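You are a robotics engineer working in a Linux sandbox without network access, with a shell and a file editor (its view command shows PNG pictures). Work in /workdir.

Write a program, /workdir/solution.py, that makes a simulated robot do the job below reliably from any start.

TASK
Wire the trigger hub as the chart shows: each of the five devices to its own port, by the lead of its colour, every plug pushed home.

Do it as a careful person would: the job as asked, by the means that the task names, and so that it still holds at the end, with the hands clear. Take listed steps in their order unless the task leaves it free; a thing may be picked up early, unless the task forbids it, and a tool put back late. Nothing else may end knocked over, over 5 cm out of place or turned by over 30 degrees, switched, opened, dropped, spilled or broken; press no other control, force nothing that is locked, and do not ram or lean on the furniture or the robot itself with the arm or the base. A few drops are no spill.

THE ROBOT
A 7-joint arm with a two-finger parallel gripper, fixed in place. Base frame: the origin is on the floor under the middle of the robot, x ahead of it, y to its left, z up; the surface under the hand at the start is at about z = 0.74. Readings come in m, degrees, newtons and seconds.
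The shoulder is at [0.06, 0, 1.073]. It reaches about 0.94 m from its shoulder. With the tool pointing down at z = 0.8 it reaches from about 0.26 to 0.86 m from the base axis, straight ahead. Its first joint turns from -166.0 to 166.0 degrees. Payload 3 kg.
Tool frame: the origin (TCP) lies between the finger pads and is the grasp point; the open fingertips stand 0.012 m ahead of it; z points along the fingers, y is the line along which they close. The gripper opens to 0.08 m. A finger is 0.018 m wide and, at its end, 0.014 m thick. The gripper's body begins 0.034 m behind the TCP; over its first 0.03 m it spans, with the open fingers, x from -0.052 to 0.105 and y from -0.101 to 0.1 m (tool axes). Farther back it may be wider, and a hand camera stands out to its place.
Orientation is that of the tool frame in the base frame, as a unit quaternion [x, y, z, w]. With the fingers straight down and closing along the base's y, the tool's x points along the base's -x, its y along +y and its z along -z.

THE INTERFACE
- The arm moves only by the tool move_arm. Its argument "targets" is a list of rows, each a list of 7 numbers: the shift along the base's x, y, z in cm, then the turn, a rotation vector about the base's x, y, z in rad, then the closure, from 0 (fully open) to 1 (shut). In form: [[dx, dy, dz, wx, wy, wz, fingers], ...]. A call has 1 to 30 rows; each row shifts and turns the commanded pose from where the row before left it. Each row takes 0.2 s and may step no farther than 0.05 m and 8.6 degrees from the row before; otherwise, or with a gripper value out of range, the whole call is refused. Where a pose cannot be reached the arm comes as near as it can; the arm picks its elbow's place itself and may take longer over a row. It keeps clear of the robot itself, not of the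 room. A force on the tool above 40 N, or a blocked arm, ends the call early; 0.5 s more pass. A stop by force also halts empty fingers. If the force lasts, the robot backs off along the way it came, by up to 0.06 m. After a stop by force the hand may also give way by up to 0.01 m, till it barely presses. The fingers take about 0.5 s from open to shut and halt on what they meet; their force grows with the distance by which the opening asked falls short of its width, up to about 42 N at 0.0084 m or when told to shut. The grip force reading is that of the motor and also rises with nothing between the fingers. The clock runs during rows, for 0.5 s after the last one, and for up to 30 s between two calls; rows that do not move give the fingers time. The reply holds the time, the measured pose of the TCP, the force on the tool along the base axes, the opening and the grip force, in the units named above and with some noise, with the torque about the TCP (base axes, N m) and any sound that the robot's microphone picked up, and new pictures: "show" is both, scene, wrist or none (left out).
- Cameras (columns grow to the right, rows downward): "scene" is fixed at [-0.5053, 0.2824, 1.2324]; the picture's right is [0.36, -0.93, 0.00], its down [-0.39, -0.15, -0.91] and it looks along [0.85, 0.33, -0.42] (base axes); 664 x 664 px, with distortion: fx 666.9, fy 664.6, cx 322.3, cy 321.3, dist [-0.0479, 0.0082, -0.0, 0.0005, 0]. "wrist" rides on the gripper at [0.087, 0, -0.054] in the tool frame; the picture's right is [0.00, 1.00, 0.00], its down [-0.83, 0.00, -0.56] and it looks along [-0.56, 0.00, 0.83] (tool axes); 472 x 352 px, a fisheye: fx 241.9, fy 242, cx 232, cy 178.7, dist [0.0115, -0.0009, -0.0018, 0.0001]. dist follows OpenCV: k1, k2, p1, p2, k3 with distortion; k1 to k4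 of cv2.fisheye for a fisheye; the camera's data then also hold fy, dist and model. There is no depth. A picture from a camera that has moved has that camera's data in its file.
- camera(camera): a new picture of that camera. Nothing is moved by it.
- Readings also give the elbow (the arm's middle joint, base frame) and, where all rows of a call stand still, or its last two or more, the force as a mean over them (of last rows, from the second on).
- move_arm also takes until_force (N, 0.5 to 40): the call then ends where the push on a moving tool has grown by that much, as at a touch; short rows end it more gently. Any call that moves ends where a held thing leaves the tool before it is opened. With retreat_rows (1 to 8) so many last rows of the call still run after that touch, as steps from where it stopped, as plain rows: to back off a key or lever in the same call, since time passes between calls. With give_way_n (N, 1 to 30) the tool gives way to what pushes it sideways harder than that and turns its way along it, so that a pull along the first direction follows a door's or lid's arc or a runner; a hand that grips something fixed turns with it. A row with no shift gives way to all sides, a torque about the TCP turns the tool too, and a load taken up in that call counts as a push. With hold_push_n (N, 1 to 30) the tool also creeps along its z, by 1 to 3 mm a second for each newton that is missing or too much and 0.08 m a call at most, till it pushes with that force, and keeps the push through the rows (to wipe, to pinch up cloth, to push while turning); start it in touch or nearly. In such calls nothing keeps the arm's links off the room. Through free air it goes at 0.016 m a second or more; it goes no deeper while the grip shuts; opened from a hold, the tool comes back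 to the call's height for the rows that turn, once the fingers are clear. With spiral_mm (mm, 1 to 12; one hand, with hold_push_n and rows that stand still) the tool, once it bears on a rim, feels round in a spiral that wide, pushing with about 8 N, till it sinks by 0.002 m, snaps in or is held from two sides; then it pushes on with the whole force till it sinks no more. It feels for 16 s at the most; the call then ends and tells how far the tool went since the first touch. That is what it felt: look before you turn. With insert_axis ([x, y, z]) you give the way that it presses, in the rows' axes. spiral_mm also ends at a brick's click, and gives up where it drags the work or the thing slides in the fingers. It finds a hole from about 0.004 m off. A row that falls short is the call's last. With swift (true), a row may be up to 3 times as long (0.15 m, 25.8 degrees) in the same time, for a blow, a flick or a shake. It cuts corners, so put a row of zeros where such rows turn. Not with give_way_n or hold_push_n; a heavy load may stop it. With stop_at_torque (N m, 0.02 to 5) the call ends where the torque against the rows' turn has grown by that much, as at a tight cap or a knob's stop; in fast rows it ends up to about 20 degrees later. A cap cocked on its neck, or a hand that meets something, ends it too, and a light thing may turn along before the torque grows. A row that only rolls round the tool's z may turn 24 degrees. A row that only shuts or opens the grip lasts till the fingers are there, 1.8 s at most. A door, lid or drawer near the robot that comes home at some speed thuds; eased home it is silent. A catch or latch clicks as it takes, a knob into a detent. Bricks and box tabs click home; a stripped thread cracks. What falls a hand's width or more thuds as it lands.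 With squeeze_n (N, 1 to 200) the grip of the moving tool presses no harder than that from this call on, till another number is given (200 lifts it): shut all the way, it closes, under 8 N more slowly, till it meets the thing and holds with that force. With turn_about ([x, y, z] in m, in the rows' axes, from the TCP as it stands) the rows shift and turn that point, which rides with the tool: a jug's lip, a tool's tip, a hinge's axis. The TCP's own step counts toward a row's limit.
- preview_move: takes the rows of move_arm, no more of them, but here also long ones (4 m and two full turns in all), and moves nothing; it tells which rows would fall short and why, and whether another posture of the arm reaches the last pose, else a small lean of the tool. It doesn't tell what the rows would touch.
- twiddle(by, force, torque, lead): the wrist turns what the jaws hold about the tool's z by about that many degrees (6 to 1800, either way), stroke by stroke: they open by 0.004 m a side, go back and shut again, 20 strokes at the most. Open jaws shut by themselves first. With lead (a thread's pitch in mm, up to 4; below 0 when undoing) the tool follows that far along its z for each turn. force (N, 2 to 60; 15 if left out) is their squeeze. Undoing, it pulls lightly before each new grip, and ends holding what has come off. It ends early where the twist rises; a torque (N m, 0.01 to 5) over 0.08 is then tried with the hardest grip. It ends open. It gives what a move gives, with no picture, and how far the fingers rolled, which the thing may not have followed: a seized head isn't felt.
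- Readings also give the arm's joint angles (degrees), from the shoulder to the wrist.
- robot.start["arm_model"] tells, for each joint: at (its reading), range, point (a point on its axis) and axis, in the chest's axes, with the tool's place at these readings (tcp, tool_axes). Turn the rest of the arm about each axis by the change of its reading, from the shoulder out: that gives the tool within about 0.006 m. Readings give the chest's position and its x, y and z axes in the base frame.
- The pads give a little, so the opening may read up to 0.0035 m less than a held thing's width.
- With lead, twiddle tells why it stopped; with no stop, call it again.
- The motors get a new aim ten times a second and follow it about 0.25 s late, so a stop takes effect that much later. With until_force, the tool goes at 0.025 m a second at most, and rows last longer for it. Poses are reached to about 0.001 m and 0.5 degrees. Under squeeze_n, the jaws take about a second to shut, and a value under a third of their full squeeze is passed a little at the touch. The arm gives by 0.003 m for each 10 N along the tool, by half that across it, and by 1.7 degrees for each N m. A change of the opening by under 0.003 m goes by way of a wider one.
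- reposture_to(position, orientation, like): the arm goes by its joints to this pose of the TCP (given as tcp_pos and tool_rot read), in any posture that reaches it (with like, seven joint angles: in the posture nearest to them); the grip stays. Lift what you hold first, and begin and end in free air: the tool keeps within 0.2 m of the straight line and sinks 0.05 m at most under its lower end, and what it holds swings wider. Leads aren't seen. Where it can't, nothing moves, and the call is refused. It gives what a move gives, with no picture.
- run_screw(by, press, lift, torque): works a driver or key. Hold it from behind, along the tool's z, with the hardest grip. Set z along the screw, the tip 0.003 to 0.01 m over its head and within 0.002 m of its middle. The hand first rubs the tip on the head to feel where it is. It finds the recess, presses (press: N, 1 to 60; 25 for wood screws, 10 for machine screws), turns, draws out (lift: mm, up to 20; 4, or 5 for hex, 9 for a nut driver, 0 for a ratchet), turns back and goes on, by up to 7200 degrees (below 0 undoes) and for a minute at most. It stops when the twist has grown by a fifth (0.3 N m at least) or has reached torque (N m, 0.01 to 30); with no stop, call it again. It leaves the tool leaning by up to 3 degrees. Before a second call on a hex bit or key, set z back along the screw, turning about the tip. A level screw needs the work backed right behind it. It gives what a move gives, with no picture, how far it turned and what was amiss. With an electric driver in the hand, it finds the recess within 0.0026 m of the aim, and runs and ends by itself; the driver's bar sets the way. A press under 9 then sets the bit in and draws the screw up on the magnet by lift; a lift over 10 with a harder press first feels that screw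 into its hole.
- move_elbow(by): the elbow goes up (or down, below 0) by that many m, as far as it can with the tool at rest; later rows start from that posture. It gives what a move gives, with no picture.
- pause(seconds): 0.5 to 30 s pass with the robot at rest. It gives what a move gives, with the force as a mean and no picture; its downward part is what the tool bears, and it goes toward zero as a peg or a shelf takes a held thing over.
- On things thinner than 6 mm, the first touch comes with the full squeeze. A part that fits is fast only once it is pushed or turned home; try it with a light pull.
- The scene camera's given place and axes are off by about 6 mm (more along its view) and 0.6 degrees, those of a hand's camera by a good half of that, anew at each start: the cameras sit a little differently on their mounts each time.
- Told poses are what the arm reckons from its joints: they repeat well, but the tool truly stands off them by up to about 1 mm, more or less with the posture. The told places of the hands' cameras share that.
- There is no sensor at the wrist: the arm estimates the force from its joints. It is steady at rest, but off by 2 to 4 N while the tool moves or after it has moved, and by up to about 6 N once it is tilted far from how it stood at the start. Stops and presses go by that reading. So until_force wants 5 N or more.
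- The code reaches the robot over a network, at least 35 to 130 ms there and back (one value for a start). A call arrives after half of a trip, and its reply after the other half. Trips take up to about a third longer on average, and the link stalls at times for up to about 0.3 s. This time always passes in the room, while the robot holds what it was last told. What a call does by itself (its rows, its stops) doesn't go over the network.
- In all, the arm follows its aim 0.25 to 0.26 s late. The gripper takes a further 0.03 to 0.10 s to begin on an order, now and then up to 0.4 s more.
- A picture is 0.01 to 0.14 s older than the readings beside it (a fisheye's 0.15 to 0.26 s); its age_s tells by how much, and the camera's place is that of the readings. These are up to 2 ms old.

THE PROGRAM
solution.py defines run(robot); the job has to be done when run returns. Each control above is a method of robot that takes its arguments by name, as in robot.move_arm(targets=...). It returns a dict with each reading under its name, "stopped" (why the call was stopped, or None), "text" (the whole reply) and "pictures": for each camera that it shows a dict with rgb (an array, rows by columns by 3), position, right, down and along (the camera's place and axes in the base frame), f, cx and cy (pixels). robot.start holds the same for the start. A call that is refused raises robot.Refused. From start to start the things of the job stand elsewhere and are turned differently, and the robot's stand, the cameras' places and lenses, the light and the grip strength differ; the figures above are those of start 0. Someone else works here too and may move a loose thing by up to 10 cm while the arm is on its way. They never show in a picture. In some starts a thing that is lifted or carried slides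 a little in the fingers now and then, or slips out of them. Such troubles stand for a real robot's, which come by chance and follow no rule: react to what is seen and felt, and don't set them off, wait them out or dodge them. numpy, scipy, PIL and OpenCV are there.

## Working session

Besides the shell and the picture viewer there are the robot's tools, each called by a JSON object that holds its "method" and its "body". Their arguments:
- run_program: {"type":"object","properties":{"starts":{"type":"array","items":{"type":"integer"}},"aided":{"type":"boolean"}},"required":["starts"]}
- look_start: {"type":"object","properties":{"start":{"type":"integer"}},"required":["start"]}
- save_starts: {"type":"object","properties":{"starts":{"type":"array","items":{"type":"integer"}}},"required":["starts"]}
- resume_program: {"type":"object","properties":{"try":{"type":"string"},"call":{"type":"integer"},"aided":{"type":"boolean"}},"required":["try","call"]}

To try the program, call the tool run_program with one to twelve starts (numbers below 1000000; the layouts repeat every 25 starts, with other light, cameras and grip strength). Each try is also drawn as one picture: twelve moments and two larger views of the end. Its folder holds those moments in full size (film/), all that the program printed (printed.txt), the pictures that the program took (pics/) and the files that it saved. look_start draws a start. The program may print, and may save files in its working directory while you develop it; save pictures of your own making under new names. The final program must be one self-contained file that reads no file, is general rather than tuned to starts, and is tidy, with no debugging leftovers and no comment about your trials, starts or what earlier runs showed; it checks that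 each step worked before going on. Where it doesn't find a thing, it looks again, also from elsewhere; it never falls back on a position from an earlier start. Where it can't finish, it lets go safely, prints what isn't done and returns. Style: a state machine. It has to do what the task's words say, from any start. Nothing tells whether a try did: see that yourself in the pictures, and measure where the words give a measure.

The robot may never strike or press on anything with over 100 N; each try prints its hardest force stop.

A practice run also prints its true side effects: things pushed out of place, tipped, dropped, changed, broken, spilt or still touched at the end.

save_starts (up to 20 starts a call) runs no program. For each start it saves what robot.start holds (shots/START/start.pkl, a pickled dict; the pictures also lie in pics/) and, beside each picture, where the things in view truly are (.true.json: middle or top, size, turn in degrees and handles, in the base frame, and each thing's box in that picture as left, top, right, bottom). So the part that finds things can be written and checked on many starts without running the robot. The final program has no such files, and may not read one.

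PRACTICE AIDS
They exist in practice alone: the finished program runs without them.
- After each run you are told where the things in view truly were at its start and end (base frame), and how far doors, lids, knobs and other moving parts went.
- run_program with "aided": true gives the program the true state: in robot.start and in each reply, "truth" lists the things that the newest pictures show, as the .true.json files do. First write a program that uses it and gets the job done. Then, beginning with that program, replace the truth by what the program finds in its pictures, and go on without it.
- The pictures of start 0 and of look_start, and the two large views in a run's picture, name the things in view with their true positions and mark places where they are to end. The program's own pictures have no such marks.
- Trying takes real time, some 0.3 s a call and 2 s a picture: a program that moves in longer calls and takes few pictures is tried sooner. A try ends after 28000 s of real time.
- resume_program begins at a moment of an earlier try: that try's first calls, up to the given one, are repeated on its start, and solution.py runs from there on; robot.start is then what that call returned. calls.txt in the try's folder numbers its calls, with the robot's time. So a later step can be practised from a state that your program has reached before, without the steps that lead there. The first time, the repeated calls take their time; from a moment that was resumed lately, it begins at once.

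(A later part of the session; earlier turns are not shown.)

{"method": "run_program", "body": {"starts": [36,11,61,111,161,79,53], "aided": true}}

```text
start 36: the program ran to its end; ended at 23 s after 11 calls; force stops 0; side effects: none; picture: runs/017_start36/film.png
truly, at the start (base frame, m): blue lead middle [-0.036, 0.618, 0.743]; blue plug middle [-0.252, 0.616, 0.746], turned 90.0 degrees; blue plug middle [0.179, 0.619, 0.746], turned -88.0 degrees; red lead middle [-0.059, 0.57, 0.743]; red plug middle [-0.272, 0.579, 0.746], turned 87.0 degrees; red plug middle [0.155, 0.56, 0.746], turned -93.0 degrees; yellow lead middle [0.099, 0.688, 0.743]; yellow plug middle [0.315, 0.678, 0.746], turned -93.0 degrees; yellow plug middle [-0.117, 0.698, 0.746], turned 87.0 degrees; green lead middle [0.069, 0.539, 0.743]; green plug middle [0.282, 0.556, 0.746], turned -85.0 degrees; green plug middle [-0.144, 0.522, 0.746], turned 95.0 degrees; purple lead middle [0.11, 0.597, 0.743]; purple plug middle [0.323, 0.62, 0.746], turned -83.0 degrees; purple plug middle [-0.102, 0.578, 0.746], turned 96.0 degrees
truly, at the end (base frame, m): blue lead middle [-0.036, 0.618, 0.743]; blue plug middle [-0.252, 0.616, 0.746], turned 90.0 degrees; blue plug middle [0.179, 0.619, 0.746], turned -88.0 degrees; red lead middle [-0.059, 0.57, 0.743]; red plug middle [-0.272, 0.579, 0.746], turned 87.0 degrees; red plug middle [0.155, 0.56, 0.746], turned -93.0 degrees; yellow lead middle [0.099, 0.688, 0.743]; yellow plug middle [0.315, 0.678, 0.746], turned -93.0 degrees; yellow plug middle [-0.117, 0.698, 0.746], turned 87.0 degrees; green lead middle [0.069, 0.539, 0.743]; green plug middle [0.282, 0.556, 0.746], turned -85.0 degrees; green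 plug middle [-0.144, 0.522, 0.746], turned 95.0 degrees; purple lead middle [0.11, 0.597, 0.743]; purple plug middle [0.323, 0.62, 0.746], turned -83.0 degrees; purple plug middle [-0.102, 0.578, 0.746], turned 96.0 degrees; wiring chart middle [0.035, 0.924, 0.873], turned 0.0 degrees
[0.04  0.735 0.74 ] [57.2, -41.5, 60.9, 134.4, 37.3, 72.9, 97.9]
it found no way there; nothing moved
   [ 57. -42.  61. 106.  37.  73.  98.] [57.1, -41.2, 61.0, 106.0, 37.0, 73.1, 98.0] [-0.3699, 0.3542, 1.2849] None 5.7
   [ 57. -42.  61.  78.  37.  73.  98.] [57.1, -41.7, 60.8, 78.2, 37.5, 72.9, 98.0] [-0.4815, 0.2391, 1.4881] None 7.5
   [ 57. -42.  61.  50.  37.  73.  98.] [57.4, -41.1, 61.3, 50.0, 36.7, 72.9, 98.0] [-0.5206, 0.0356, 1.6406] None 9.7
   [ 53. -36.  41.  50.  25.  74.  65.] [53.9, -36.1, 40.4, 50.8, 24.7, 73.0, 65.1] [-0.299, 0.1934, 1.7663] None 11.2
   [ 49. -30.  20.  50.  12.  74.  33.] [50.5, -30.6, 20.3, 50.5, 10.9, 73.8, 33.2] [-0.025, 0.2433, 1.8284] None 13.5
   [ 45. -25.   0.  50.   0.  75.   0.] [45.6, -24.9, -0.2, 49.8, -0.5, 75.1, 0.1] [0.2355, 0.1747, 1.8282] None 15.7
   [ 45. -20.   0.  77.   0.  70.   0.] [43.9, -19.8, 0.6, 76.2, 0.6, 70.4, -0.2] [0.3879, 0.3273, 1.6257] None 17.2
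   [ 45. -15.   0. 103.   0.  65.   0.] [42.0, -15.1, 2.6, 103.3, 0.9, 65.1, -0.6] [0.4487, 0.3894, 1.3479] None 18.7
   [ 45. -10.   0. 130.   0.  60.   0.] [40.4, -10.2, 4.5, 130.2, 0.7, 60.0, -0.5] [0.4046, 0.3447, 1.0711] None 20.2
   [ 92.  10.   0. 115.   0.  65.   2.] [94.0, 10.8, -2.1, 116.8, 0.6, 62.6, 1.6] [0.0407, 0.5446, 0.98] None 23.1

start 11: the program ran to its end; ended at 21 s after 11 calls; force stops 0; side effects: none; picture: runs/017_start11/film.png
truly, at the start (base frame, m): blue lead middle [-0.036, 0.618, 0.743]; blue plug middle [-0.252, 0.616, 0.746], turned 90.0 degrees; blue plug middle [0.179, 0.619, 0.746], turned -88.0 degrees; red lead middle [-0.059, 0.57, 0.743]; red plug middle [-0.272, 0.579, 0.746], turned 87.0 degrees; red plug middle [0.155, 0.56, 0.746], turned -93.0 degrees; yellow lead middle [0.099, 0.688, 0.743]; yellow plug middle [0.315, 0.678, 0.746], turned -93.0 degrees; yellow plug middle [-0.117, 0.698, 0.746], turned 87.0 degrees; green lead middle [0.069, 0.539, 0.743]; green plug middle [0.282, 0.556, 0.746], turned -85.0 degrees; green plug middle [-0.144, 0.522, 0.746], turned 95.0 degrees; purple lead middle [0.11, 0.597, 0.743]; purple plug middle [0.323, 0.62, 0.746], turned -83.0 degrees; purple plug middle [-0.102, 0.578, 0.746], turned 96.0 degrees
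truly, at the end (base frame, m): blue lead middle [-0.036, 0.618, 0.743]; blue plug middle [-0.252, 0.616, 0.746], turned 90.0 degrees; blue plug middle [0.179, 0.619, 0.746], turned -88.0 degrees; red lead middle [-0.059, 0.57, 0.743]; red plug middle [-0.272, 0.579, 0.746], turned 87.0 degrees; red plug middle [0.155, 0.56, 0.746], turned -93.0 degrees; yellow lead middle [0.099, 0.688, 0.743]; yellow plug middle [0.315, 0.678, 0.746], turned -93.0 degrees; yellow plug middle [-0.117, 0.698, 0.746], turned 87.0 degrees; green lead middle [0.069, 0.539, 0.743]; green plug middle [0.282, 0.556, 0.746], turned -85.0 degrees; green plug middle [-0.144, 0.522, 0.746], turned 95.0 degrees; purple lead middle [0.11, 0.597, 0.743]; purple plug middle [0.323, 0.62, 0.746], turned -83.0 degrees; purple plug middle [-0.102, 0.578, 0.746], turned 96.0 degrees; wiring chart middle [0.035, 0.924, 0.873], turned 0.0 degrees
[0.019 0.715 0.74 ] [54.1, -37.6, 66.6, 140.1, 39.0, 63.1, 95.3]
it found no way there; nothing moved
   [ 54. -38.  67. 110.  39.  63.  95.] [54.1, -37.3, 66.7, 109.8, 38.4, 63.1, 95.7] [-0.3757, 0.3912, 1.2433] None 4.3
   [ 54. -38.  67.  80.  39.  63.  95.] [54.4, -37.5, 66.5, 80.3, 39.0, 62.9, 95.1] [-0.5, 0.2826, 1.4787] None 5.9
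   [ 54. -38.  67.  50.  39.  63.  95.] [54.4, -37.2, 67.2, 50.0, 37.8, 63.0, 95.7] [-0.5357, 0.0642, 1.6651] None 7.5
   [ 51. -33.  44.  50.  26.  67.  64.] [51.9, -33.3, 44.4, 50.5, 25.4, 66.6, 63.5] [-0.3106, 0.218, 1.7777] None 9.8
   [ 48. -29.  22.  50.  13.  71.  32.] [49.1, -28.8, 22.3, 49.8, 11.8, 71.2, 32.1] [-0.0286, 0.2615, 1.8335] None 11.3
   [ 45. -25.   0.  50.   0.  75.   0.] [44.4, -25.1, 0.0, 50.1, 0.7, 75.0, -0.5] [0.2344, 0.1749, 1.8277] None 12.9
   [ 45. -20.   0.  77.   0.  70.   0.] [42.5, -20.0, 1.5, 76.5, 1.2, 70.2, -0.7] [0.3874, 0.3274, 1.6259] None 15.2
   [ 45. -15.   0. 103.   0.  65.   0.] [40.7, -15.0, 3.6, 103.2, 1.2, 65.1, -0.9] [0.4493, 0.3897, 1.3479] None 17.4
   [ 45. -10.   0. 130.   0.  60.   0.] [43.6, -10.1, 1.3, 130.0, 0.3, 60.0, -0.3] [0.405, 0.3451, 1.0713] None 19.0
   [ 95.  10.   0. 115.   0.  65.   7.] [90.8, 7.8, 4.1, 120.9, 0.9, 61.2, 6.3] [0.0121, 0.5247, 0.9807] None 21.3

start 61: the program crashed; ended at 5 s after 2 calls; force stops 0; side effects: none; picture: runs/017_start61/film.png
truly, at the start (base frame, m): blue lead middle [-0.037, 0.618, 0.743]; blue plug middle [-0.252, 0.616, 0.746], turned 90.0 degrees; blue plug middle [0.179, 0.62, 0.746], turned -88.0 degrees; red lead middle [-0.059, 0.57, 0.743]; red plug middle [-0.273, 0.579, 0.746], turned 87.0 degrees; red plug middle [0.154, 0.56, 0.746], turned -93.0 degrees; yellow lead middle [0.099, 0.689, 0.743]; yellow plug middle [0.314, 0.678, 0.746], turned -93.0 degrees; yellow plug middle [-0.117, 0.698, 0.746], turned 87.0 degrees; green lead middle [0.069, 0.539, 0.743]; green plug middle [0.282, 0.556, 0.746], turned -85.0 degrees; green plug middle [-0.144, 0.522, 0.746], turned 95.0 degrees; purple lead middle [0.11, 0.597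, 0.743]; purple plug middle [0.323, 0.62, 0.746], turned -83.0 degrees; purple plug middle [-0.103, 0.578, 0.746], turned 96.0 degrees
truly, at the end (base frame, m): blue lead middle [-0.037, 0.618, 0.743]; blue plug middle [-0.252, 0.616, 0.746], turned 90.0 degrees; blue plug middle [0.179, 0.62, 0.746], turned -88.0 degrees; red lead middle [-0.059, 0.57, 0.743]; red plug middle [-0.273, 0.579, 0.746], turned 87.0 degrees; red plug middle [0.154, 0.56, 0.746], turned -93.0 degrees; yellow lead middle [0.099, 0.689, 0.743]; yellow plug middle [0.314, 0.678, 0.746], turned -93.0 degrees; yellow plug middle [-0.117, 0.698, 0.746], turned 87.0 degrees; green lead middle [0.069, 0.539, 0.743]; green plug middle [0.282, 0.556, 0.746], turned -85.0 degrees; green plug middle [-0.144, 0.522, 0.746], turned 95.0 degrees; purple lead middle [0.11, 0.597, 0.743]; purple plug middle [0.323, 0.62, 0.746], turned -83.0 degrees; purple plug middle [-0.103, 0.578, 0.746], turned 96.0 degrees

  File "solution.py", line 1298, in run
    arm.reposture(J.facing(0,0.19,0.24,-10)); print('direct',q(),arm.reading['time_s'])
    ~~~~~~~~~~~~~^^^^^^^^^^^^^^^^^^^^^^^^^^^
  File "solution.py", line 635, in reposture
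    self.by_joints(pose.place, tool_axes(pose.yaw, pose.lean), like)
    ~~~~~~~~~~~~~~^^^^^^^^^^^^^^^^^^^^^^^^^^^^^^^^^^^^^^^^^^^^^^^^^^
  File "solution.py", line 628, in by_joints
    self.reading = self.robot.reposture_to(position=place.tolist(), like=[float(angle) for angle in like],
                   ~~~~~~~~~~~~~~~~~~~~~~~^^^^^^^^^^^^^^^^^^^^^^^^^^^^^^^^^^^^^^^^^^^^^^^^^^^^^^^^^^^^^^^^
                                           orientation=Rotation.from_matrix(axes).as_quat().tolist())
                                           ^^^^^^^^^^^^^^^^^^^^^^^^^^^^^^^^^^^^^^^^^^^^^^^^^^^^^^^^^^
           ~~~~~~~~~~~~^^
Refused: it found no way there; nothing moved

During handling of the above exception, another exception occurred:

Traceback (most recent call last):
  File "solution.py", line 1305, in run
    arm.unhook(); arm.reposture(J.facing(0,0.19,0.24,-10))
    ~~~~~~~~~~^^
  File "solution.py", line 652, in unhook
    self.by_joints(*self.tool_at(joints), joints)
    ~~~~~~~~~~~~~~^^^^^^^^^^^^^^^^^^^^^^^^^^^^^^^
  File "solution.py", line 1303, in bj
    b(*a); print('  ',np.round(a[2]),q(),arm.reading['tcp_pos'],arm.reading['stopped'],arm.reading['time_s'])
    ~^^^^
  File "solution.py", line 628, in by_joints
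    self.reading = self.robot.reposture_to(position=place.tolist(), like=[float(angle) for angle in like],
                   ~~~~~~~~~~~~~~~~~~~~~~~^^^^^^^^^^^^^^^^^^^^^^^^^^^^^^^^^^^^^^^^^^^^^^^^^^^^^^^^^^^^^^^^
Refused: it found no way there; nothing moved

start 111: the program ran to its end; ended at 21 s after 11 calls; force stops 0; side effects: none; picture: runs/017_start111/film.png
truly, at the start (base frame, m): blue lead middle [-0.036, 0.618, 0.743]; blue plug middle [-0.252, 0.616, 0.746], turned 90.0 degrees; blue plug middle [0.179, 0.619, 0.746], turned -88.0 degrees; red lead middle [-0.059, 0.57, 0.743]; red plug middle [-0.272, 0.579, 0.746], turned 87.0 degrees; red plug middle [0.155, 0.56, 0.746], turned -93.0 degrees; yellow lead middle [0.099, 0.688, 0.743]; yellow plug middle [0.315, 0.678, 0.746], turned -93.0 degrees; yellow plug middle [-0.117, 0.698, 0.746], turned 87.0 degrees; green lead middle [0.069, 0.539, 0.743]; green plug middle [0.282, 0.556, 0.746], turned -85.0 degrees; green plug middle [-0.144, 0.522, 0.746], turned 95.0 degrees; purple lead middle [0.11, 0.597, 0.743]; purple plug middle [0.323, 0.62, 0.746], turned -83.0 degrees; purple plug middle [-0.102, 0.578, 0.746], turned 96.0 degrees
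truly, at the end (base frame, m): blue lead middle [-0.036, 0.618, 0.743]; blue plug middle [-0.252, 0.616, 0.746], turned 90.0 degrees; blue plug middle [0.179, 0.619, 0.746], turned -88.0 degrees; red lead middle [-0.059, 0.57, 0.743]; red plug middle [-0.272, 0.579, 0.746], turned 87.0 degrees; red plug middle [0.155, 0.56, 0.746], turned -93.0 degrees; yellow lead middle [0.099, 0.688, 0.743]; yellow plug middle [0.315, 0.678, 0.746], turned -93.0 degrees; yellow plug middle [-0.117, 0.698, 0.746], turned 87.0 degrees; green lead middle [0.069, 0.539, 0.743]; green plug middle [0.282, 0.556, 0.746], turned -85.0 degrees; green plug middle [-0.144, 0.522, 0.746], turned 95.0 degrees; purple lead middle [0.11, 0.597, 0.743]; purple plug middle [0.323, 0.62, 0.746], turned -83.0 degrees; purple plug middle [-0.102, 0.578, 0.746], turned 96.0 degrees; wiring chart middle [0.035, 0.924, 0.873], turned 0.0 degrees
[0.026 0.715 0.74 ] [60.2, -40.7, 59.2, 132.6, 35.6, 74.5, 101.1]
it found no way there; nothing moved
   [ 60. -41.  59. 105.  36.  74. 101.] [59.9, -40.8, 59.3, 105.0, 35.6, 74.6, 101.2] [-0.3743, 0.3375, 1.2989] None 6.1
   [ 60. -41.  59.  78.  36.  74. 101.] [60.3, -40.2, 59.6, 77.1, 34.7, 74.8, 101.3] [-0.474, 0.2225, 1.4995] None 7.7
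   [ 60. -41.  59.  50.  36.  74. 101.] [60.6, -40.3, 59.9, 50.0, 34.2, 74.2, 101.4] [-0.5043, 0.0244, 1.6502] None 9.2
   [ 55. -35.  39.  50.  24.  75.  67.] [55.4, -35.0, 39.8, 49.5, 23.3, 74.9, 67.2] [-0.2888, 0.1888, 1.7685] None 10.8
   [ 50. -30.  20.  50.  12.  75.  34.] [52.4, -30.1, 19.5, 50.7, 10.0, 74.3, 34.0] [-0.0182, 0.244, 1.8269] None 12.6
   [ 45. -25.   0.  50.   0.  75.   0.] [47.2, -25.3, -0.5, 50.7, -1.6, 74.6, 0.4] [0.236, 0.1756, 1.827] None 14.2
   [ 45. -20.   0.  77.   0.  70.   0.] [45.4, -20.2, -0.3, 77.0, -0.2, 69.5, 0.1] [0.3875, 0.3283, 1.6251] None 15.7
   [ 45. -15.   0. 103.   0.  65.   0.] [43.4, -15.1, 1.4, 103.7, 0.7, 64.7, -0.4] [0.4492, 0.3899, 1.3466] None 17.2
   [ 45. -10.   0. 130.   0.  60.   0.] [41.6, -10.1, 3.3, 130.1, 0.6, 59.8, -0.5] [0.4051, 0.3448, 1.0709] None 18.8
   [ 94.  10.   0. 115.   0.  65.   3.] [89.0, 7.7, 4.6, 121.1, 0.1, 61.2, 3.3] [0.0259, 0.5251, 0.9801] None 20.9

start 161: the program ran to its end; ended at 65 s after 59 calls; force stops 0; side effects: none; picture: runs/017_start161/film.png
truly, at the start (base frame, m): blue lead middle [-0.036, 0.618, 0.743]; blue plug middle [-0.252, 0.616, 0.746], turned 90.0 degrees; blue plug middle [0.179, 0.619, 0.746], turned -88.0 degrees; red lead middle [-0.059, 0.57, 0.743]; red plug middle [-0.272, 0.579, 0.746], turned 87.0 degrees; red plug middle [0.155, 0.56, 0.746], turned -93.0 degrees; yellow lead middle [0.099, 0.688, 0.743]; yellow plug middle [0.315, 0.678, 0.746], turned -93.0 degrees; yellow plug middle [-0.117, 0.698, 0.746], turned 87.0 degrees; green lead middle [0.069, 0.539, 0.743]; green plug middle [0.282, 0.556, 0.746], turned -85.0 degrees; green plug middle [-0.144, 0.522, 0.746], turned 95.0 degrees; purple lead middle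 [0.11, 0.597, 0.743]; purple plug middle [0.323, 0.62, 0.746], turned -83.0 degrees; purple plug middle [-0.102, 0.578, 0.746], turned 96.0 degrees
truly, at the end (base frame, m): blue lead middle [-0.036, 0.618, 0.743]; blue plug middle [-0.252, 0.616, 0.746], turned 90.0 degrees; blue plug middle [0.179, 0.619, 0.746], turned -88.0 degrees; red lead middle [-0.059, 0.57, 0.743]; red plug middle [-0.272, 0.579, 0.746], turned 87.0 degrees; red plug middle [0.155, 0.56, 0.746], turned -93.0 degrees; yellow lead middle [0.099, 0.688, 0.743]; yellow plug middle [0.315, 0.678, 0.746], turned -93.0 degrees; yellow plug middle [-0.117, 0.698, 0.746], turned 87.0 degrees; green lead middle [0.069, 0.539, 0.743]; green plug middle [0.282, 0.556, 0.746], turned -85.0 degrees; green plug middle [-0.144, 0.522, 0.746], turned 95.0 degrees; purple lead middle [0.11, 0.597, 0.743]; purple plug middle [0.323, 0.62, 0.746], turned -83.0 degrees; purple plug middle [-0.102, 0.578, 0.746], turned 96.0 degrees; wiring chart middle [0.035, 0.924, 0.873], turned 0.0 degrees
0.9898] None 39.4
   [105.  10.   0. 115.   0.  65. -72.] [97.1, 6.0, 8.4, 123.9, -0.9, 50.2, -71.1] [-0.0858, 0.5311, 0.9898] None 40.3
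0.265 90 0 ['ok to 0.54', 'ok to 0.54']
   [105.  10.   0. 115.   0.  65. -72.] [97.1, 6.0, 8.4, 123.9, -0.9, 50.2, -71.1] [-0.0858, 0.5311, 0.9898] None 41.1
   [105.  10.   0. 115.   0.  65. -72.] [97.1, 6.0, 8.4, 123.9, -0.9, 50.2, -71.1] [-0.0858, 0.5311, 0.9898] None 42.0
0.265 90 25 ['ok to 0.49', 'ok to 0.49']
   [105.  10.   0. 115.   0.  65.  18.] [105.2, 6.0, 0.1, 123.7, 0.0, 50.4, 18.3] [-0.0857, 0.531, 0.9896] None 45.0
   [105.  10.   0. 115.   0.  65.  18.] [105.2, 6.0, 0.1, 123.7, 0.0, 50.4, 18.2] [-0.0857, 0.531, 0.9898] None 45.9
0.265 0 0 ['ok to 0.54', 'ok to 0.54']
   [105.  10.   0. 115.   0.  65. 108.] [106.1, 6.0, -0.7, 123.7, 0.0, 50.4, 108.1] [-0.0857, 0.531, 0.9897] None 48.8
   [105.  10.   0. 115.   0.  65. 108.] [106.0, 6.0, -0.7, 123.7, 0.0, 50.4, 108.0] [-0.0856, 0.531, 0.9898] None 49.7
0.265 -90 0 ['0.235 121 body', '0.280 124 body']
   [105.  10.   0. 115.   0.  65. -72.] [97.6, 5.9, 7.9, 124.0, -1.1, 50.0, -71.0] [-0.0857, 0.531, 0.9898] None 54.8
   [105.  10.   0. 115.   0.  65. -72.] [97.6, 5.9, 7.9, 124.0, -1.1, 50.1, -71.0] [-0.0858, 0.5309, 0.9899] None 55.6
0.155 90 0 ['0.505 132 would fall short: row 28, 29, 30 (row 28: the arm is stretched; short by 0.008 m and 0.0 d', '0.490 132 would fall short: row 27, 28, 29, 30 (row 27: the arm is stretched; short by 0.006 m and 0']
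   [105.  10.   0. 115.   0.  65. -72.] [97.6, 5.9, 7.9, 124.0, -1.1, 50.1, -71.0] [-0.0858, 0.5309, 0.9899] None 56.5
   [105.  10.   0. 115.   0.  65. -72.] [97.6, 5.9, 7.9, 124.0, -1.1, 50.1, -71.0] [-0.0858, 0.5309, 0.9899] None 57.4
0.155 90 25 ['ok to 0.49', 'ok to 0.49']
   [105.  10.   0. 115.   0.  65.  18.] [105.8, 5.8, -0.4, 123.9, -0.3, 50.1, 18.3] [-0.0862, 0.5309, 0.9899] None 60.4
   [105.  10.   0. 115.   0.  65.  18.] [105.8, 5.8, -0.4, 123.9, -0.3, 50.1, 18.2] [-0.0861, 0.5309, 0.9899] None 61.2
0.155 0 0 ['0.505 132 would fall short: row 28, 29, 30 (row 28: the arm is stretched; short by 0.007 m and 0.0 d', '0.490 132 would fall short: row 27, 28, 29, 30 (row 27: the arm is stretched; short by 0.005 m and 0']
   [105.  10.   0. 115.   0.  65. 108.] [106.4, 5.8, -1.1, 124.0, 0.2, 50.0, 107.9] [-0.0854, 0.5312, 0.9899] None 64.2
   [105.  10.   0. 115.   0.  65. 108.] [106.4, 5.8, -1.1, 124.0, 0.2, 50.0, 107.8] [-0.0854, 0.5312, 0.9899] None 65.1
0.155 -90 0 ['0.355 124 body', '0.370 125 body']

start 79: the program crashed; ended at 3 s after 2 calls; force stops 0; side effects: none; picture: runs/017_start79/film.png
truly, at the start (base frame, m): blue lead middle [0.085, 0.636, 0.743]; blue plug middle [-0.131, 0.641, 0.746], turned 89.0 degrees; blue plug middle [0.3, 0.63, 0.746], turned -91.0 degrees; red lead middle [0.097, 0.523, 0.743]; red plug middle [-0.113, 0.488, 0.746], turned 98.0 degrees; red plug middle [0.307, 0.554, 0.746], turned -83.0 degrees; yellow lead middle [0.169, 0.661, 0.743]; yellow plug middle [0.385, 0.645, 0.746], turned -94.0 degrees; yellow plug middle [-0.046, 0.675, 0.746], turned 86.0 degrees; green lead middle [0.049, 0.545, 0.744]; green plug middle [0.258, 0.503, 0.746], turned -102.0 degrees; green plug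 middle [-0.161, 0.578, 0.746], turned 82.0 degrees; purple lead middle [0.21, 0.584, 0.743]; purple plug middle [0.424, 0.583, 0.746], turned -90.0 degrees; purple plug middle [-0.003, 0.583, 0.746], turned 90.0 degrees
truly, at the end (base frame, m): blue lead middle [0.085, 0.636, 0.743]; blue plug middle [-0.131, 0.641, 0.746], turned 89.0 degrees; blue plug middle [0.3, 0.63, 0.746], turned -91.0 degrees; red lead middle [0.097, 0.523, 0.743]; red plug middle [-0.113, 0.488, 0.746], turned 98.0 degrees; red plug middle [0.307, 0.554, 0.746], turned -83.0 degrees; yellow lead middle [0.169, 0.661, 0.743]; yellow plug middle [0.385, 0.645, 0.746], turned -94.0 degrees; yellow plug middle [-0.046, 0.675, 0.746], turned 86.0 degrees; green lead middle [0.049, 0.545, 0.744]; green plug middle [0.258, 0.503, 0.746], turned -102.0 degrees; green plug middle [-0.161, 0.578, 0.746], turned 82.0 degrees; purple lead middle [0.21, 0.584, 0.743]; purple plug middle [0.424, 0.583, 0.746], turned -90.0 degrees; purple plug middle [-0.003, 0.583, 0.746], turned 90.0 degrees

  File "solution.py", line 1298, in run
    arm.reposture(J.facing(0,0.19,0.24,-10)); print('direct',q(),arm.reading['time_s'])
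    ~~~~~~~~~~~~~^^^^^^^^^^^^^^^^^^^^^^^^^^^
  File "solution.py", line 635, in reposture
    self.by_joints(pose.place, tool_axes(pose.yaw, pose.lean), like)
    ~~~~~~~~~~~~~~^^^^^^^^^^^^^^^^^^^^^^^^^^^^^^^^^^^^^^^^^^^^^^^^^^
  File "solution.py", line 628, in by_joints
    self.reading = self.robot.reposture_to(position=place.tolist(), like=[float(angle) for angle in like],
                   ~~~~~~~~~~~~~~~~~~~~~~~^^^^^^^^^^^^^^^^^^^^^^^^^^^^^^^^^^^^^^^^^^^^^^^^^^^^^^^^^^^^^^^^
                                           orientation=Rotation.from_matrix(axes).as_quat().tolist())
                                           ^^^^^^^^^^^^^^^^^^^^^^^^^^^^^^^^^^^^^^^^^^^^^^^^^^^^^^^^^^
           ~~~~~~~~~~~~^^
Refused: it found no way there; nothing moved

During handling of the above exception, another exception occurred:

Traceback (most recent call last):
  File "solution.py", line 1305, in run
    arm.unhook(); arm.reposture(J.facing(0,0.19,0.24,-10))
    ~~~~~~~~~~^^
  File "solution.py", line 652, in unhook
    self.by_joints(*self.tool_at(joints), joints)
    ~~~~~~~~~~~~~~^^^^^^^^^^^^^^^^^^^^^^^^^^^^^^^
  File "solution.py", line 1303, in bj
    b(*a); print('  ',np.round(a[2]),q(),arm.reading['tcp_pos'],arm.reading['stopped'],arm.reading['time_s'])
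    ~^^^^
  File "solution.py", line 628, in by_joints
    self.reading = self.robot.reposture_to(position=place.tolist(), like=[float(angle) for angle in like],
                   ~~~~~~~~~~~~~~~~~~~~~~~^^^^^^^^^^^^^^^^^^^^^^^^^^^^^^^^^^^^^^^^^^^^^^^^^^^^^^^^^^^^^^^^
Refused: it found no way there; nothing moved

start 53: the program crashed; ended at 3 s after 2 calls; force stops 0; side effects: none; picture: runs/017_start53/film.png
truly, at the start (base frame, m): blue lead middle [0.248, 0.631, 0.743]; blue plug middle [0.032, 0.636, 0.746], turned 88.0 degrees; blue plug middle [0.463, 0.624, 0.746], turned -92.0 degrees; red lead middle [0.038, 0.563, 0.743]; red plug middle [-0.176, 0.567, 0.746], turned 89.0 degrees; red plug middle [0.251, 0.559, 0.746], turned -91.0 degrees; yellow lead middle [0.309, 0.673, 0.743]; yellow plug middle [0.525, 0.66, 0.746], turned -93.0 degrees; yellow plug middle [0.094, 0.684, 0.746], turned 87.0 degrees; green lead middle [0.344, 0.53, 0.743]; green plug middle [0.557, 0.545, 0.746], turned -86.0 degrees; green plug middle [0.131, 0.516, 0.746], turned 94.0 degrees; purple lead middle [0.235, 0.592, 0.743]; purple plug middle [0.449, 0.586, 0.746], turned -91.0 degrees; purple plug middle [0.022, 0.596, 0.746], turned 89.0 degrees
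truly, at the end (base frame, m): blue lead middle [0.248, 0.631, 0.743]; blue plug middle [0.032, 0.636, 0.746], turned 88.0 degrees; blue plug middle [0.463, 0.624, 0.746], turned -92.0 degrees; red lead middle [0.038, 0.563, 0.743]; red plug middle [-0.176, 0.567, 0.746], turned 89.0 degrees; red plug middle [0.251, 0.559, 0.746], turned -91.0 degrees; yellow lead middle [0.309, 0.673, 0.743]; yellow plug middle [0.525, 0.66, 0.746], turned -93.0 degrees; yellow plug middle [0.094, 0.684, 0.746], turned 87.0 degrees; green lead middle [0.344, 0.53, 0.743]; green plug middle [0.557, 0.545, 0.746], turned -86.0 degrees; green plug middle [0.131, 0.516, 0.746], turned 94.0 degrees; purple lead middle [0.235, 0.592, 0.743]; purple plug middle [0.449, 0.586, 0.746], turned -91.0 degrees; purple plug middle [0.022, 0.596, 0.746], turned 89.0 degrees

  File "solution.py", line 1298, in run
    arm.reposture(J.facing(0,0.19,0.24,-10)); print('direct',q(),arm.reading['time_s'])
    ~~~~~~~~~~~~~^^^^^^^^^^^^^^^^^^^^^^^^^^^
  File "solution.py", line 635, in reposture
    self.by_joints(pose.place, tool_axes(pose.yaw, pose.lean), like)
    ~~~~~~~~~~~~~~^^^^^^^^^^^^^^^^^^^^^^^^^^^^^^^^^^^^^^^^^^^^^^^^^^
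  File "solution.py", line 628, in by_joints
    self.reading = self.robot.reposture_to(position=place.tolist(), like=[float(angle) for angle in like],
                   ~~~~~~~~~~~~~~~~~~~~~~~^^^^^^^^^^^^^^^^^^^^^^^^^^^^^^^^^^^^^^^^^^^^^^^^^^^^^^^^^^^^^^^^
                                           orientation=Rotation.from_matrix(axes).as_quat().tolist())
                                           ^^^^^^^^^^^^^^^^^^^^^^^^^^^^^^^^^^^^^^^^^^^^^^^^^^^^^^^^^^
           ~~~~~~~~~~~~^^
Refused: it found no way there; nothing moved

During handling of the above exception, another exception occurred:

Traceback (most recent call last):
  File "solution.py", line 1305, in run
    arm.unhook(); arm.reposture(J.facing(0,0.19,0.24,-10))
    ~~~~~~~~~~^^
  File "solution.py", line 652, in unhook
    self.by_joints(*self.tool_at(joints), joints)
    ~~~~~~~~~~~~~~^^^^^^^^^^^^^^^^^^^^^^^^^^^^^^^
  File "solution.py", line 1303, in bj
    b(*a); print('  ',np.round(a[2]),q(),arm.reading['tcp_pos'],arm.reading['stopped'],arm.reading['time_s'])
    ~^^^^
  File "solution.py", line 628, in by_joints
    self.reading = self.robot.reposture_to(position=place.tolist(), like=[float(angle) for angle in like],
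                   ~~~~~~~~~~~~~~~~~~~~~~~^^^^^^^^^^^^^^^^^^^^^^^^^^^^^^^^^^^^^^^^^^^^^^^^^^^^^^^^^^^^^^^^
Refused: it found no way there; nothing moved
```

```bash
cd /workdir/dev; ls; cat build.sh; wc -l p*.py; cat p1_view.py
```

```text
base.py
build.sh
cam.py
dbg.py
e1.py
e2.py
e3.py
e4.py
e5.py
ik.py
lg.sh
m1.py
m2.py
m3.py
m4.py
mont.py
p1_view.py
p2_leads.py
p3_arm.py
p4_plan.py
p5_job.py
pics.py
stats.py
sub.py
t1.py
t10.py
t11.py
t12.py
t13.py
t2.py
t3.py
t4.py
t5.py
t6.py
t7.py
t8.py
t9.py
util.py
#!/bin/bash
cd /workdir/dev
cat p1_view.py p2_leads.py p3_arm.py p4_plan.py p5_job.py "$@" > ../solution.py
python3 -m pyflakes ../solution.py 2>/dev/null; python3 -c "import ast;ast.parse(open('../solution.py').read())"; wc -l ../solution.py
  287 p1_view.py
  202 p2_leads.py
  200 p3_arm.py
  116 p4_plan.py
  485 p5_job.py
    9 pics.py
 1299 total
import collections
import itertools

import cv2
import numpy as np
from scipy import ndimage
from scipy.optimize import least_squares
from scipy.spatial.transform import Rotation
from scipy.special import expit

# ------------------------------------------------------------------ the things
TABLE_Z = 0.74
PORT_HEIGHT = 0.0315                # a socket's middle over the table
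PORT_PITCH = 0.042                  # between the hub's ports
PLATE = (0.030, 0.026)              # the coloured plate round a socket
HUES = {"red": 1, "yellow": 46, "green": 137, "blue": 221, "purple": 267}
COLOURS = list(HUES)
SOCKET = {"red": (0.0066, 0.0066), "yellow": (0.0046, 0.0046), "green": (0.0066, 0.0066),
          "blue": (0.0130, 0.0088), "purple": (0.0130, 0.0054)}
FLAT = ("blue", "purple")           # box-shaped plugs; the others are round
UP = np.array([0.0, 0.0, 1.0])


def heading(angle):
    return np.array([np.cos(angle), np.sin(angle), 0.0])


def leftward(angle):
    return np.array([-np.sin(angle), np.cos(angle), 0.0])


def wrap(angle):
    return (angle + np.pi) % (2 * np.pi) - np.pi


def box_corners(*spans):
    return np.array(list(itertools.product(*spans)), float)


def disc(radius):
    return cv2.getStructuringElement(cv2.MORPH_ELLIPSE, (2 * radius + 1, 2 * radius + 1))


# -------------------------------------------------------------------- pictures
class View:
    """A picture with its camera; `mount` corrects the camera's told pose."""

    def __init__(self, picture, mount=None, reading=None):
        u, _, vt = np.linalg.svd(np.array([picture[k] for k in ("right", "down", "along")], float))
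        self.told_axes = u @ vt
        self.told_place = np.array(picture["position"], float)
        self.focal = np.array([picture["f"], picture.get("fy", picture["f"])], float)
        self.centre = np.array([picture["cx"], picture["cy"]], float)
        self.dist = np.array(picture.get("dist", np.zeros(5)), float)
        self.fisheye = picture.get("model") == "fisheye"
        self.remount(np.zeros(6) if mount is None else mount)
        self._balance(np.asarray(picture["rgb"], np.float32))
        self.hand = np.zeros(self.label.shape, np.uint8)
        if reading is not None:
            self._mark_hand(reading)

    def remount(self, mount):
        self.axes = Rotation.from_rotvec(mount[3:]).as_matrix() @ self.told_axes
        self.place = self.told_place + mount[:3] @ self.told_axes

    def _balance(self, rgb):
        """Scale the picture so that the table is a neutral 1, and label its colours."""
        sample = rgb[::4, ::4].reshape(-1, 3)
        light = sample.mean(1)
        pale = (light > np.percentile(light, 50)) & (np.ptp(sample, axis=1) < 0.25 * light)
        self.rgb = rgb / np.maximum(np.median(sample[pale] if pale.any() else sample, 0), 1).astype(np.float32)
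        hue, saturation, value = cv2.split(cv2.cvtColor(cv2.GaussianBlur(self.rgb, (0, 0), 0.6), cv2.COLOR_RGB2HSV))
        self.chroma = saturation * value
        self.label = np.full(hue.shape, -1, np.int8)
        vivid = (saturation > 0.22) & (self.chroma > 0.085)
        for index, colour in enumerate(COLOURS):
            strength = saturation * (vivid & (np.abs((hue - HUES[colour] + 180) % 360 - 180) < 19))
            self.label[strength > 0.5 * cv2.dilate(strength, disc(2))] = index

    def _mark_hand(self, reading):
        """Mark the pixels that the robot's own fingers and hand hide."""
        tcp, axes = np.array(reading["tcp_pos"]), Rotation.from_quat(reading["tool_rot"]).as_matrix()
        half = reading["grip_width"] / 2
        parts = [box_corners((-0.02, 0.02), (y, y + 0.05), (-0.042, -0.035)) for y in np.arange(-0.1, 0.1, 0.05)]
        for side in (1, -1):
            pad = box_corners((-0.009, 0.009), (half, half + 0.014), (-0.008, 0.012))
            root = box_corners((-0.011, 0.011), (half + 0.012, half + 0.028), (-0.036, -0.022))
            parts += [pad * [1, side, 1], np.vstack([pad[pad[:, 2] < 0], root]) * [1, side, 1]]
        for part in parts:
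            outline = cv2.convexHull(np.rint(self.project(tcp + part @ axes.T)).astype(np.int32))
            cv2.fillConvexPoly(self.hand, outline, 1)

    def mask(self, colour):
        return self.label == COLOURS.index(colour)

    def edge_distance(self, colour):
        """Each pixel's distance from the edge of the colour, below 0 inside it."""
        mask = self.mask(colour).astype(np.uint8)
        inner, outer = (cv2.distanceTransform(m, cv2.DIST_L2, 5) for m in (mask, 1 - mask))
        return cv2.GaussianBlur(np.where(mask, 0.5 - inner, np.minimum(outer, 50) - 0.5), (0, 0), 0.7)

    def project(self, points):
        x, y, z = np.moveaxis((np.asarray(points, float) - self.place) @ self.axes.T, -1, 0)
        if self.fisheye:
            radius = np.hypot(x, y) + 1e-12
            angle = np.arctan2(radius, z)
            scale = angle * self._radial(angle ** 2) / radius
        else:
            z = np.maximum(z, 1e-3)
            scale = self._radial((x * x + y * y) / z ** 2) / z
        return np.stack([x * scale, y * scale], -1) * self.focal + self.centre

    def _radial(self, square):
        k = self.dist[:4] if self.fisheye else self.dist[:2]
        return 1 + square * np.polyval(k[::-1], square)

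    def rays(self, pixels):
        flat = (np.asarray(pixels, float) - self.centre) / self.focal
        bent = np.linalg.norm(flat, axis=-1, keepdims=True) + 1e-12
        true = bent
        for _ in range(5):
            true = bent / self._radial(true ** 2)
        angle = true if self.fisheye else np.arctan(true)
        return np.concatenate([flat / bent * np.sin(angle), np.cos(angle)], -1) @ self.axes

    def on_plane(self, pixels, point, normal):
        rays = self.rays(pixels)
        return self.place + rays * (((point - self.place) @ normal) / (rays @ normal))[..., None]

    def grain(self, points):
        """How much of the table a pixel covers at these points."""
        return np.sum((points - self.place) ** 2, -1) / (self.place[2] - TABLE_Z) / self.focal[0]

    def inside(self, pixels, margin=2):
        """Whether the pixels lie in the usable part of the picture."""
        height, width = self.label.shape
        x, y = np.moveaxis(pixels, -1, 0)
        good = (x > margin) & (y > margin) & (x < width - 1 - margin) & (y < height - 1 - margin)
        if self.fisheye:
            good &= np.hypot(x - width / 2, y - height / 2) < 0.52 * width - margin
        return good

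    def sample(self, layer, points, outside=0):
        """What a layer of the picture holds where the points show."""
        pixels = self.project(points)
        seen = self.inside(pixels)
        x, y = np.moveaxis(np.where(seen[..., None], np.rint(pixels), 0).astype(int), -1, 0)
        return np.where(seen, layer[y, x], outside)


# ----------------------------------------------------------------------- ports
def plate_points(centre, yaw, across, upward):
    """Points of a port's face; `yaw` is the way in which a plug goes in."""
    across, upward = np.meshgrid(across, upward)
    return centre[..., None, :] + across.reshape(-1, 1) * leftward(yaw) + upward.reshape(-1, 1) * UP


def plate_score(view, colour, centre, yaw):
    """Near 1 where the colour fills a plate at this place, with a dark housing round it."""
    strength = view.chroma * view.mask(colour)
    inner = view.sample(strength, plate_points(centre, yaw, np.linspace(-0.012, 0.012, 4), [-0.01, -0.007, 0.007, 0.01]))
    beside = plate_points(centre, yaw, [-0.0195, 0.0195], [-0.008, 0, 0.008])
    outer = np.concatenate([beside, plate_points(centre, yaw, [-0.01, 0, 0.01], [-0.019, 0.019])], -2)
    contrast = 1 - view.sample(strength, outer).mean(-1) / (inner.mean(-1) + 1e-6)
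    dark = (view.sample(view.rgb.min(2), beside, 1) < 0.55).mean(-1)
    return (inner > 0.5 * inner.max(-1, keepdims=True)).mean(-1) * np.clip(1.5 * contrast, 0, 1) * (0.5 + 0.5 * dark)


def find_hub(view):
    """The hub as (middle port, yaw, colours from the right to the left), or None."""
    level = np.array([0, 0, TABLE_Z + PORT_HEIGHT])
    spots = []
    for colour in COLOURS:
        _, _, stats, centres = cv2.connectedComponentsWithStats(view.mask(colour).astype(np.uint8))
        for pixel in centres[1:][stats[1:, cv2.CC_STAT_AREA] >= 12]:
            if view.rays(pixel)[2] < -0.05:
                spots.append((colour, view.on_plane(pixel, level, UP)))
    best, best_score = None, 0.5
    for (first_colour, first), (last_colour, last) in itertools.combinations(spots, 2):
        if first_colour == last_colour or abs(np.linalg.norm(last - first) / (4 * PORT_PITCH) - 1) > 0.15:
            continue
        yaw = np.arctan2(first[0] - last[0], last[1] - first[1])
        places = np.linspace(first, last, 5)
        if heading(yaw) @ (first - view.place) < 0:
            yaw, places = wrap(yaw + np.pi), places[::-1]
        scores = np.array([plate_score(view, c, places, yaw) for c in COLOURS]).T
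        order = scores.argmax(1)
        if len(set(order)) == 5 and scores.max(1).mean() > best_score:
            best, best_score = (places[2], yaw, [COLOURS[i] for i in order]), scores.max(1).mean()
    return best


def fit_plate(view, colour, centre, yaw):
    """The pixel of a socket's middle, from a fit of plate and socket; None unless it is in clear view."""
    corners = view.project(plate_points(centre, yaw, [-0.024, 0.024], [-0.022, 0.022]))
    rim = view.project(plate_points(centre, yaw, [-0.016, 0.016], [-0.014, 0.014]))
    if not view.inside(rim).all() or view.sample(view.hand, plate_points(
            centre, yaw, np.linspace(-0.017, 0.017, 5), np.linspace(-0.014, 0.014, 5))).any():
        return None
    low = np.maximum(corners.min(0), 0).astype(int)
    high = np.minimum(corners.max(0), np.array(view.label.shape[::-1]) - 1).astype(int)
    pixels = np.stack(np.meshgrid(np.arange(low[0], high[0] + 1), np.arange(low[1], high[1] + 1)), -1).reshape(-1, 2)
    face = np.array([leftward(yaw), UP])
    spots = (view.on_plane(pixels, centre, heading(yaw)) - centre) @ face.T
    rgb = view.rgb[pixels[:, 1], pixels[:, 0]]
    blur = 0.55 * np.array(PLATE) / [np.linalg.norm(rim[1] - rim[0]), np.linalg.norm(rim[2] - rim[0])]
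    half_plate, half_socket = np.array(PLATE) / 2, np.array(SOCKET[colour]) / 2

    def misfit(shift, near):
        offset = np.abs(spots[near] - shift)
        plate = expit((half_plate - offset) / blur).prod(1)
        if colour in FLAT:
            socket, ring = (expit((half_socket + grow - offset) / blur).prod(1) for grow in (0, 0.0008))
        else:
            radius = np.linalg.norm(offset, axis=1)
            socket, ring = (expit((half_socket[0] + grow - radius) / blur.mean()) for grow in (0, 0.0008))
        slope = spots[near] * 50 * plate[:, None]
        basis = np.column_stack([np.ones(len(plate)), plate, socket, ring, slope])
        return (basis @ np.linalg.lstsq(basis, rgb[near], rcond=None)[0] - rgb[near]).ravel()

    shift = np.zeros(2)
    for _ in range(2):
        near = (np.abs(spots - shift) < half_plate + [0.003, 0.0018]).all(1)
        if near.sum() < 100:
            return None
        fit = least_squares(misfit, shift, args=(near,), x_scale=0.001, diff_step=None, max_nfev=12)
        shift = fit.x
    unexplained = np.mean(fit.fun ** 2) / rgb[near].var(0).mean()
    found = centre + shift @ face
    if unexplained > 0.35 or plate_score(view, colour, found, yaw) < 0.55:
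        return None
    return view.project(found)


def find_device(views, colour, hub, yaw):
    """Where a plate of this colour stands in line with the hub, or None."""
    sideways = np.arange(0.125, 0.6, 0.002)
    along, depth = np.meshgrid(np.r_[-sideways, sideways], np.arange(-0.021, 0.022, 0.003))
    places = hub + along.reshape(-1, 1) * leftward(yaw) + depth.reshape(-1, 1) * heading(yaw)
    scores = np.max([plate_score(view, colour, places, yaw) for view in views], 0) - 4 * np.abs(depth.ravel())
    best = places[scores.argmax()]
    close = (scores > scores.max() - 0.1) & (np.linalg.norm(places - best, axis=1) < 0.012)
    return places[close].mean(0) if scores.max() > 0.55 else None


class Port:
    def __init__(self, colour, on_hub, place):
        self.colour, self.on_hub, self.place = colour, on_hub, place
        self.sightings = []
        self.wired = False
        self.gap = 0.0                  # how far its plug is seen to stand out
        self.firm = False               # its plug snapped in, or was pressed a second time
        self.checked = True             # it was seen since it was last worked on

    @property
    def done(self):
        return self.wired and self.firm and self.checked and not self.gap

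    def __str__(self):
        return f"the {self.colour} port of the {'hub' if self.on_hub else 'device'}"


def adjust(ports, yaw, mount):
    """Fit the ports' places and the hand camera's mount to all sightings; returns the row's yaw and the mount."""
    views = {id(view): view for port in ports for view, _ in port.sightings}
    hub = [port for port in ports if port.on_hub]
    devices = [port for port in ports if not port.on_hub]
    steps = (np.arange(5) - 2)[:, None] * PORT_PITCH

    def places(x):
        return np.vstack([x[7:10] + steps * leftward(x[6]), x[10:].reshape(-1, 3)])

    def misfit(x):
        for view in views.values():
            view.remount(x[:6])
        seen = [view.project(place) - pixel for port, place in zip(hub + devices, places(x))
                for view, pixel in port.sightings]
        level = (places(x)[:, 2] - TABLE_Z - PORT_HEIGHT) / 0.0005
        in_line = (places(x)[5:] - x[7:10]) @ heading(x[6]) / 0.004
        return np.concatenate(seen + [level, in_line, x[:3] / 0.005, x[3:6] / 0.007, 20 * (x[7:] - guess[7:])])

    guess = np.concatenate([mount, [yaw], hub[2].place] + [port.place for port in devices])
    x = least_squares(misfit, guess, loss="soft_l1", f_scale=1.0, x_scale=0.001, max_nfev=30).x
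    misfit(x)
    for port, place in zip(hub + devices, places(x)):
        port.place = place
    return x[6], x[:6]
```

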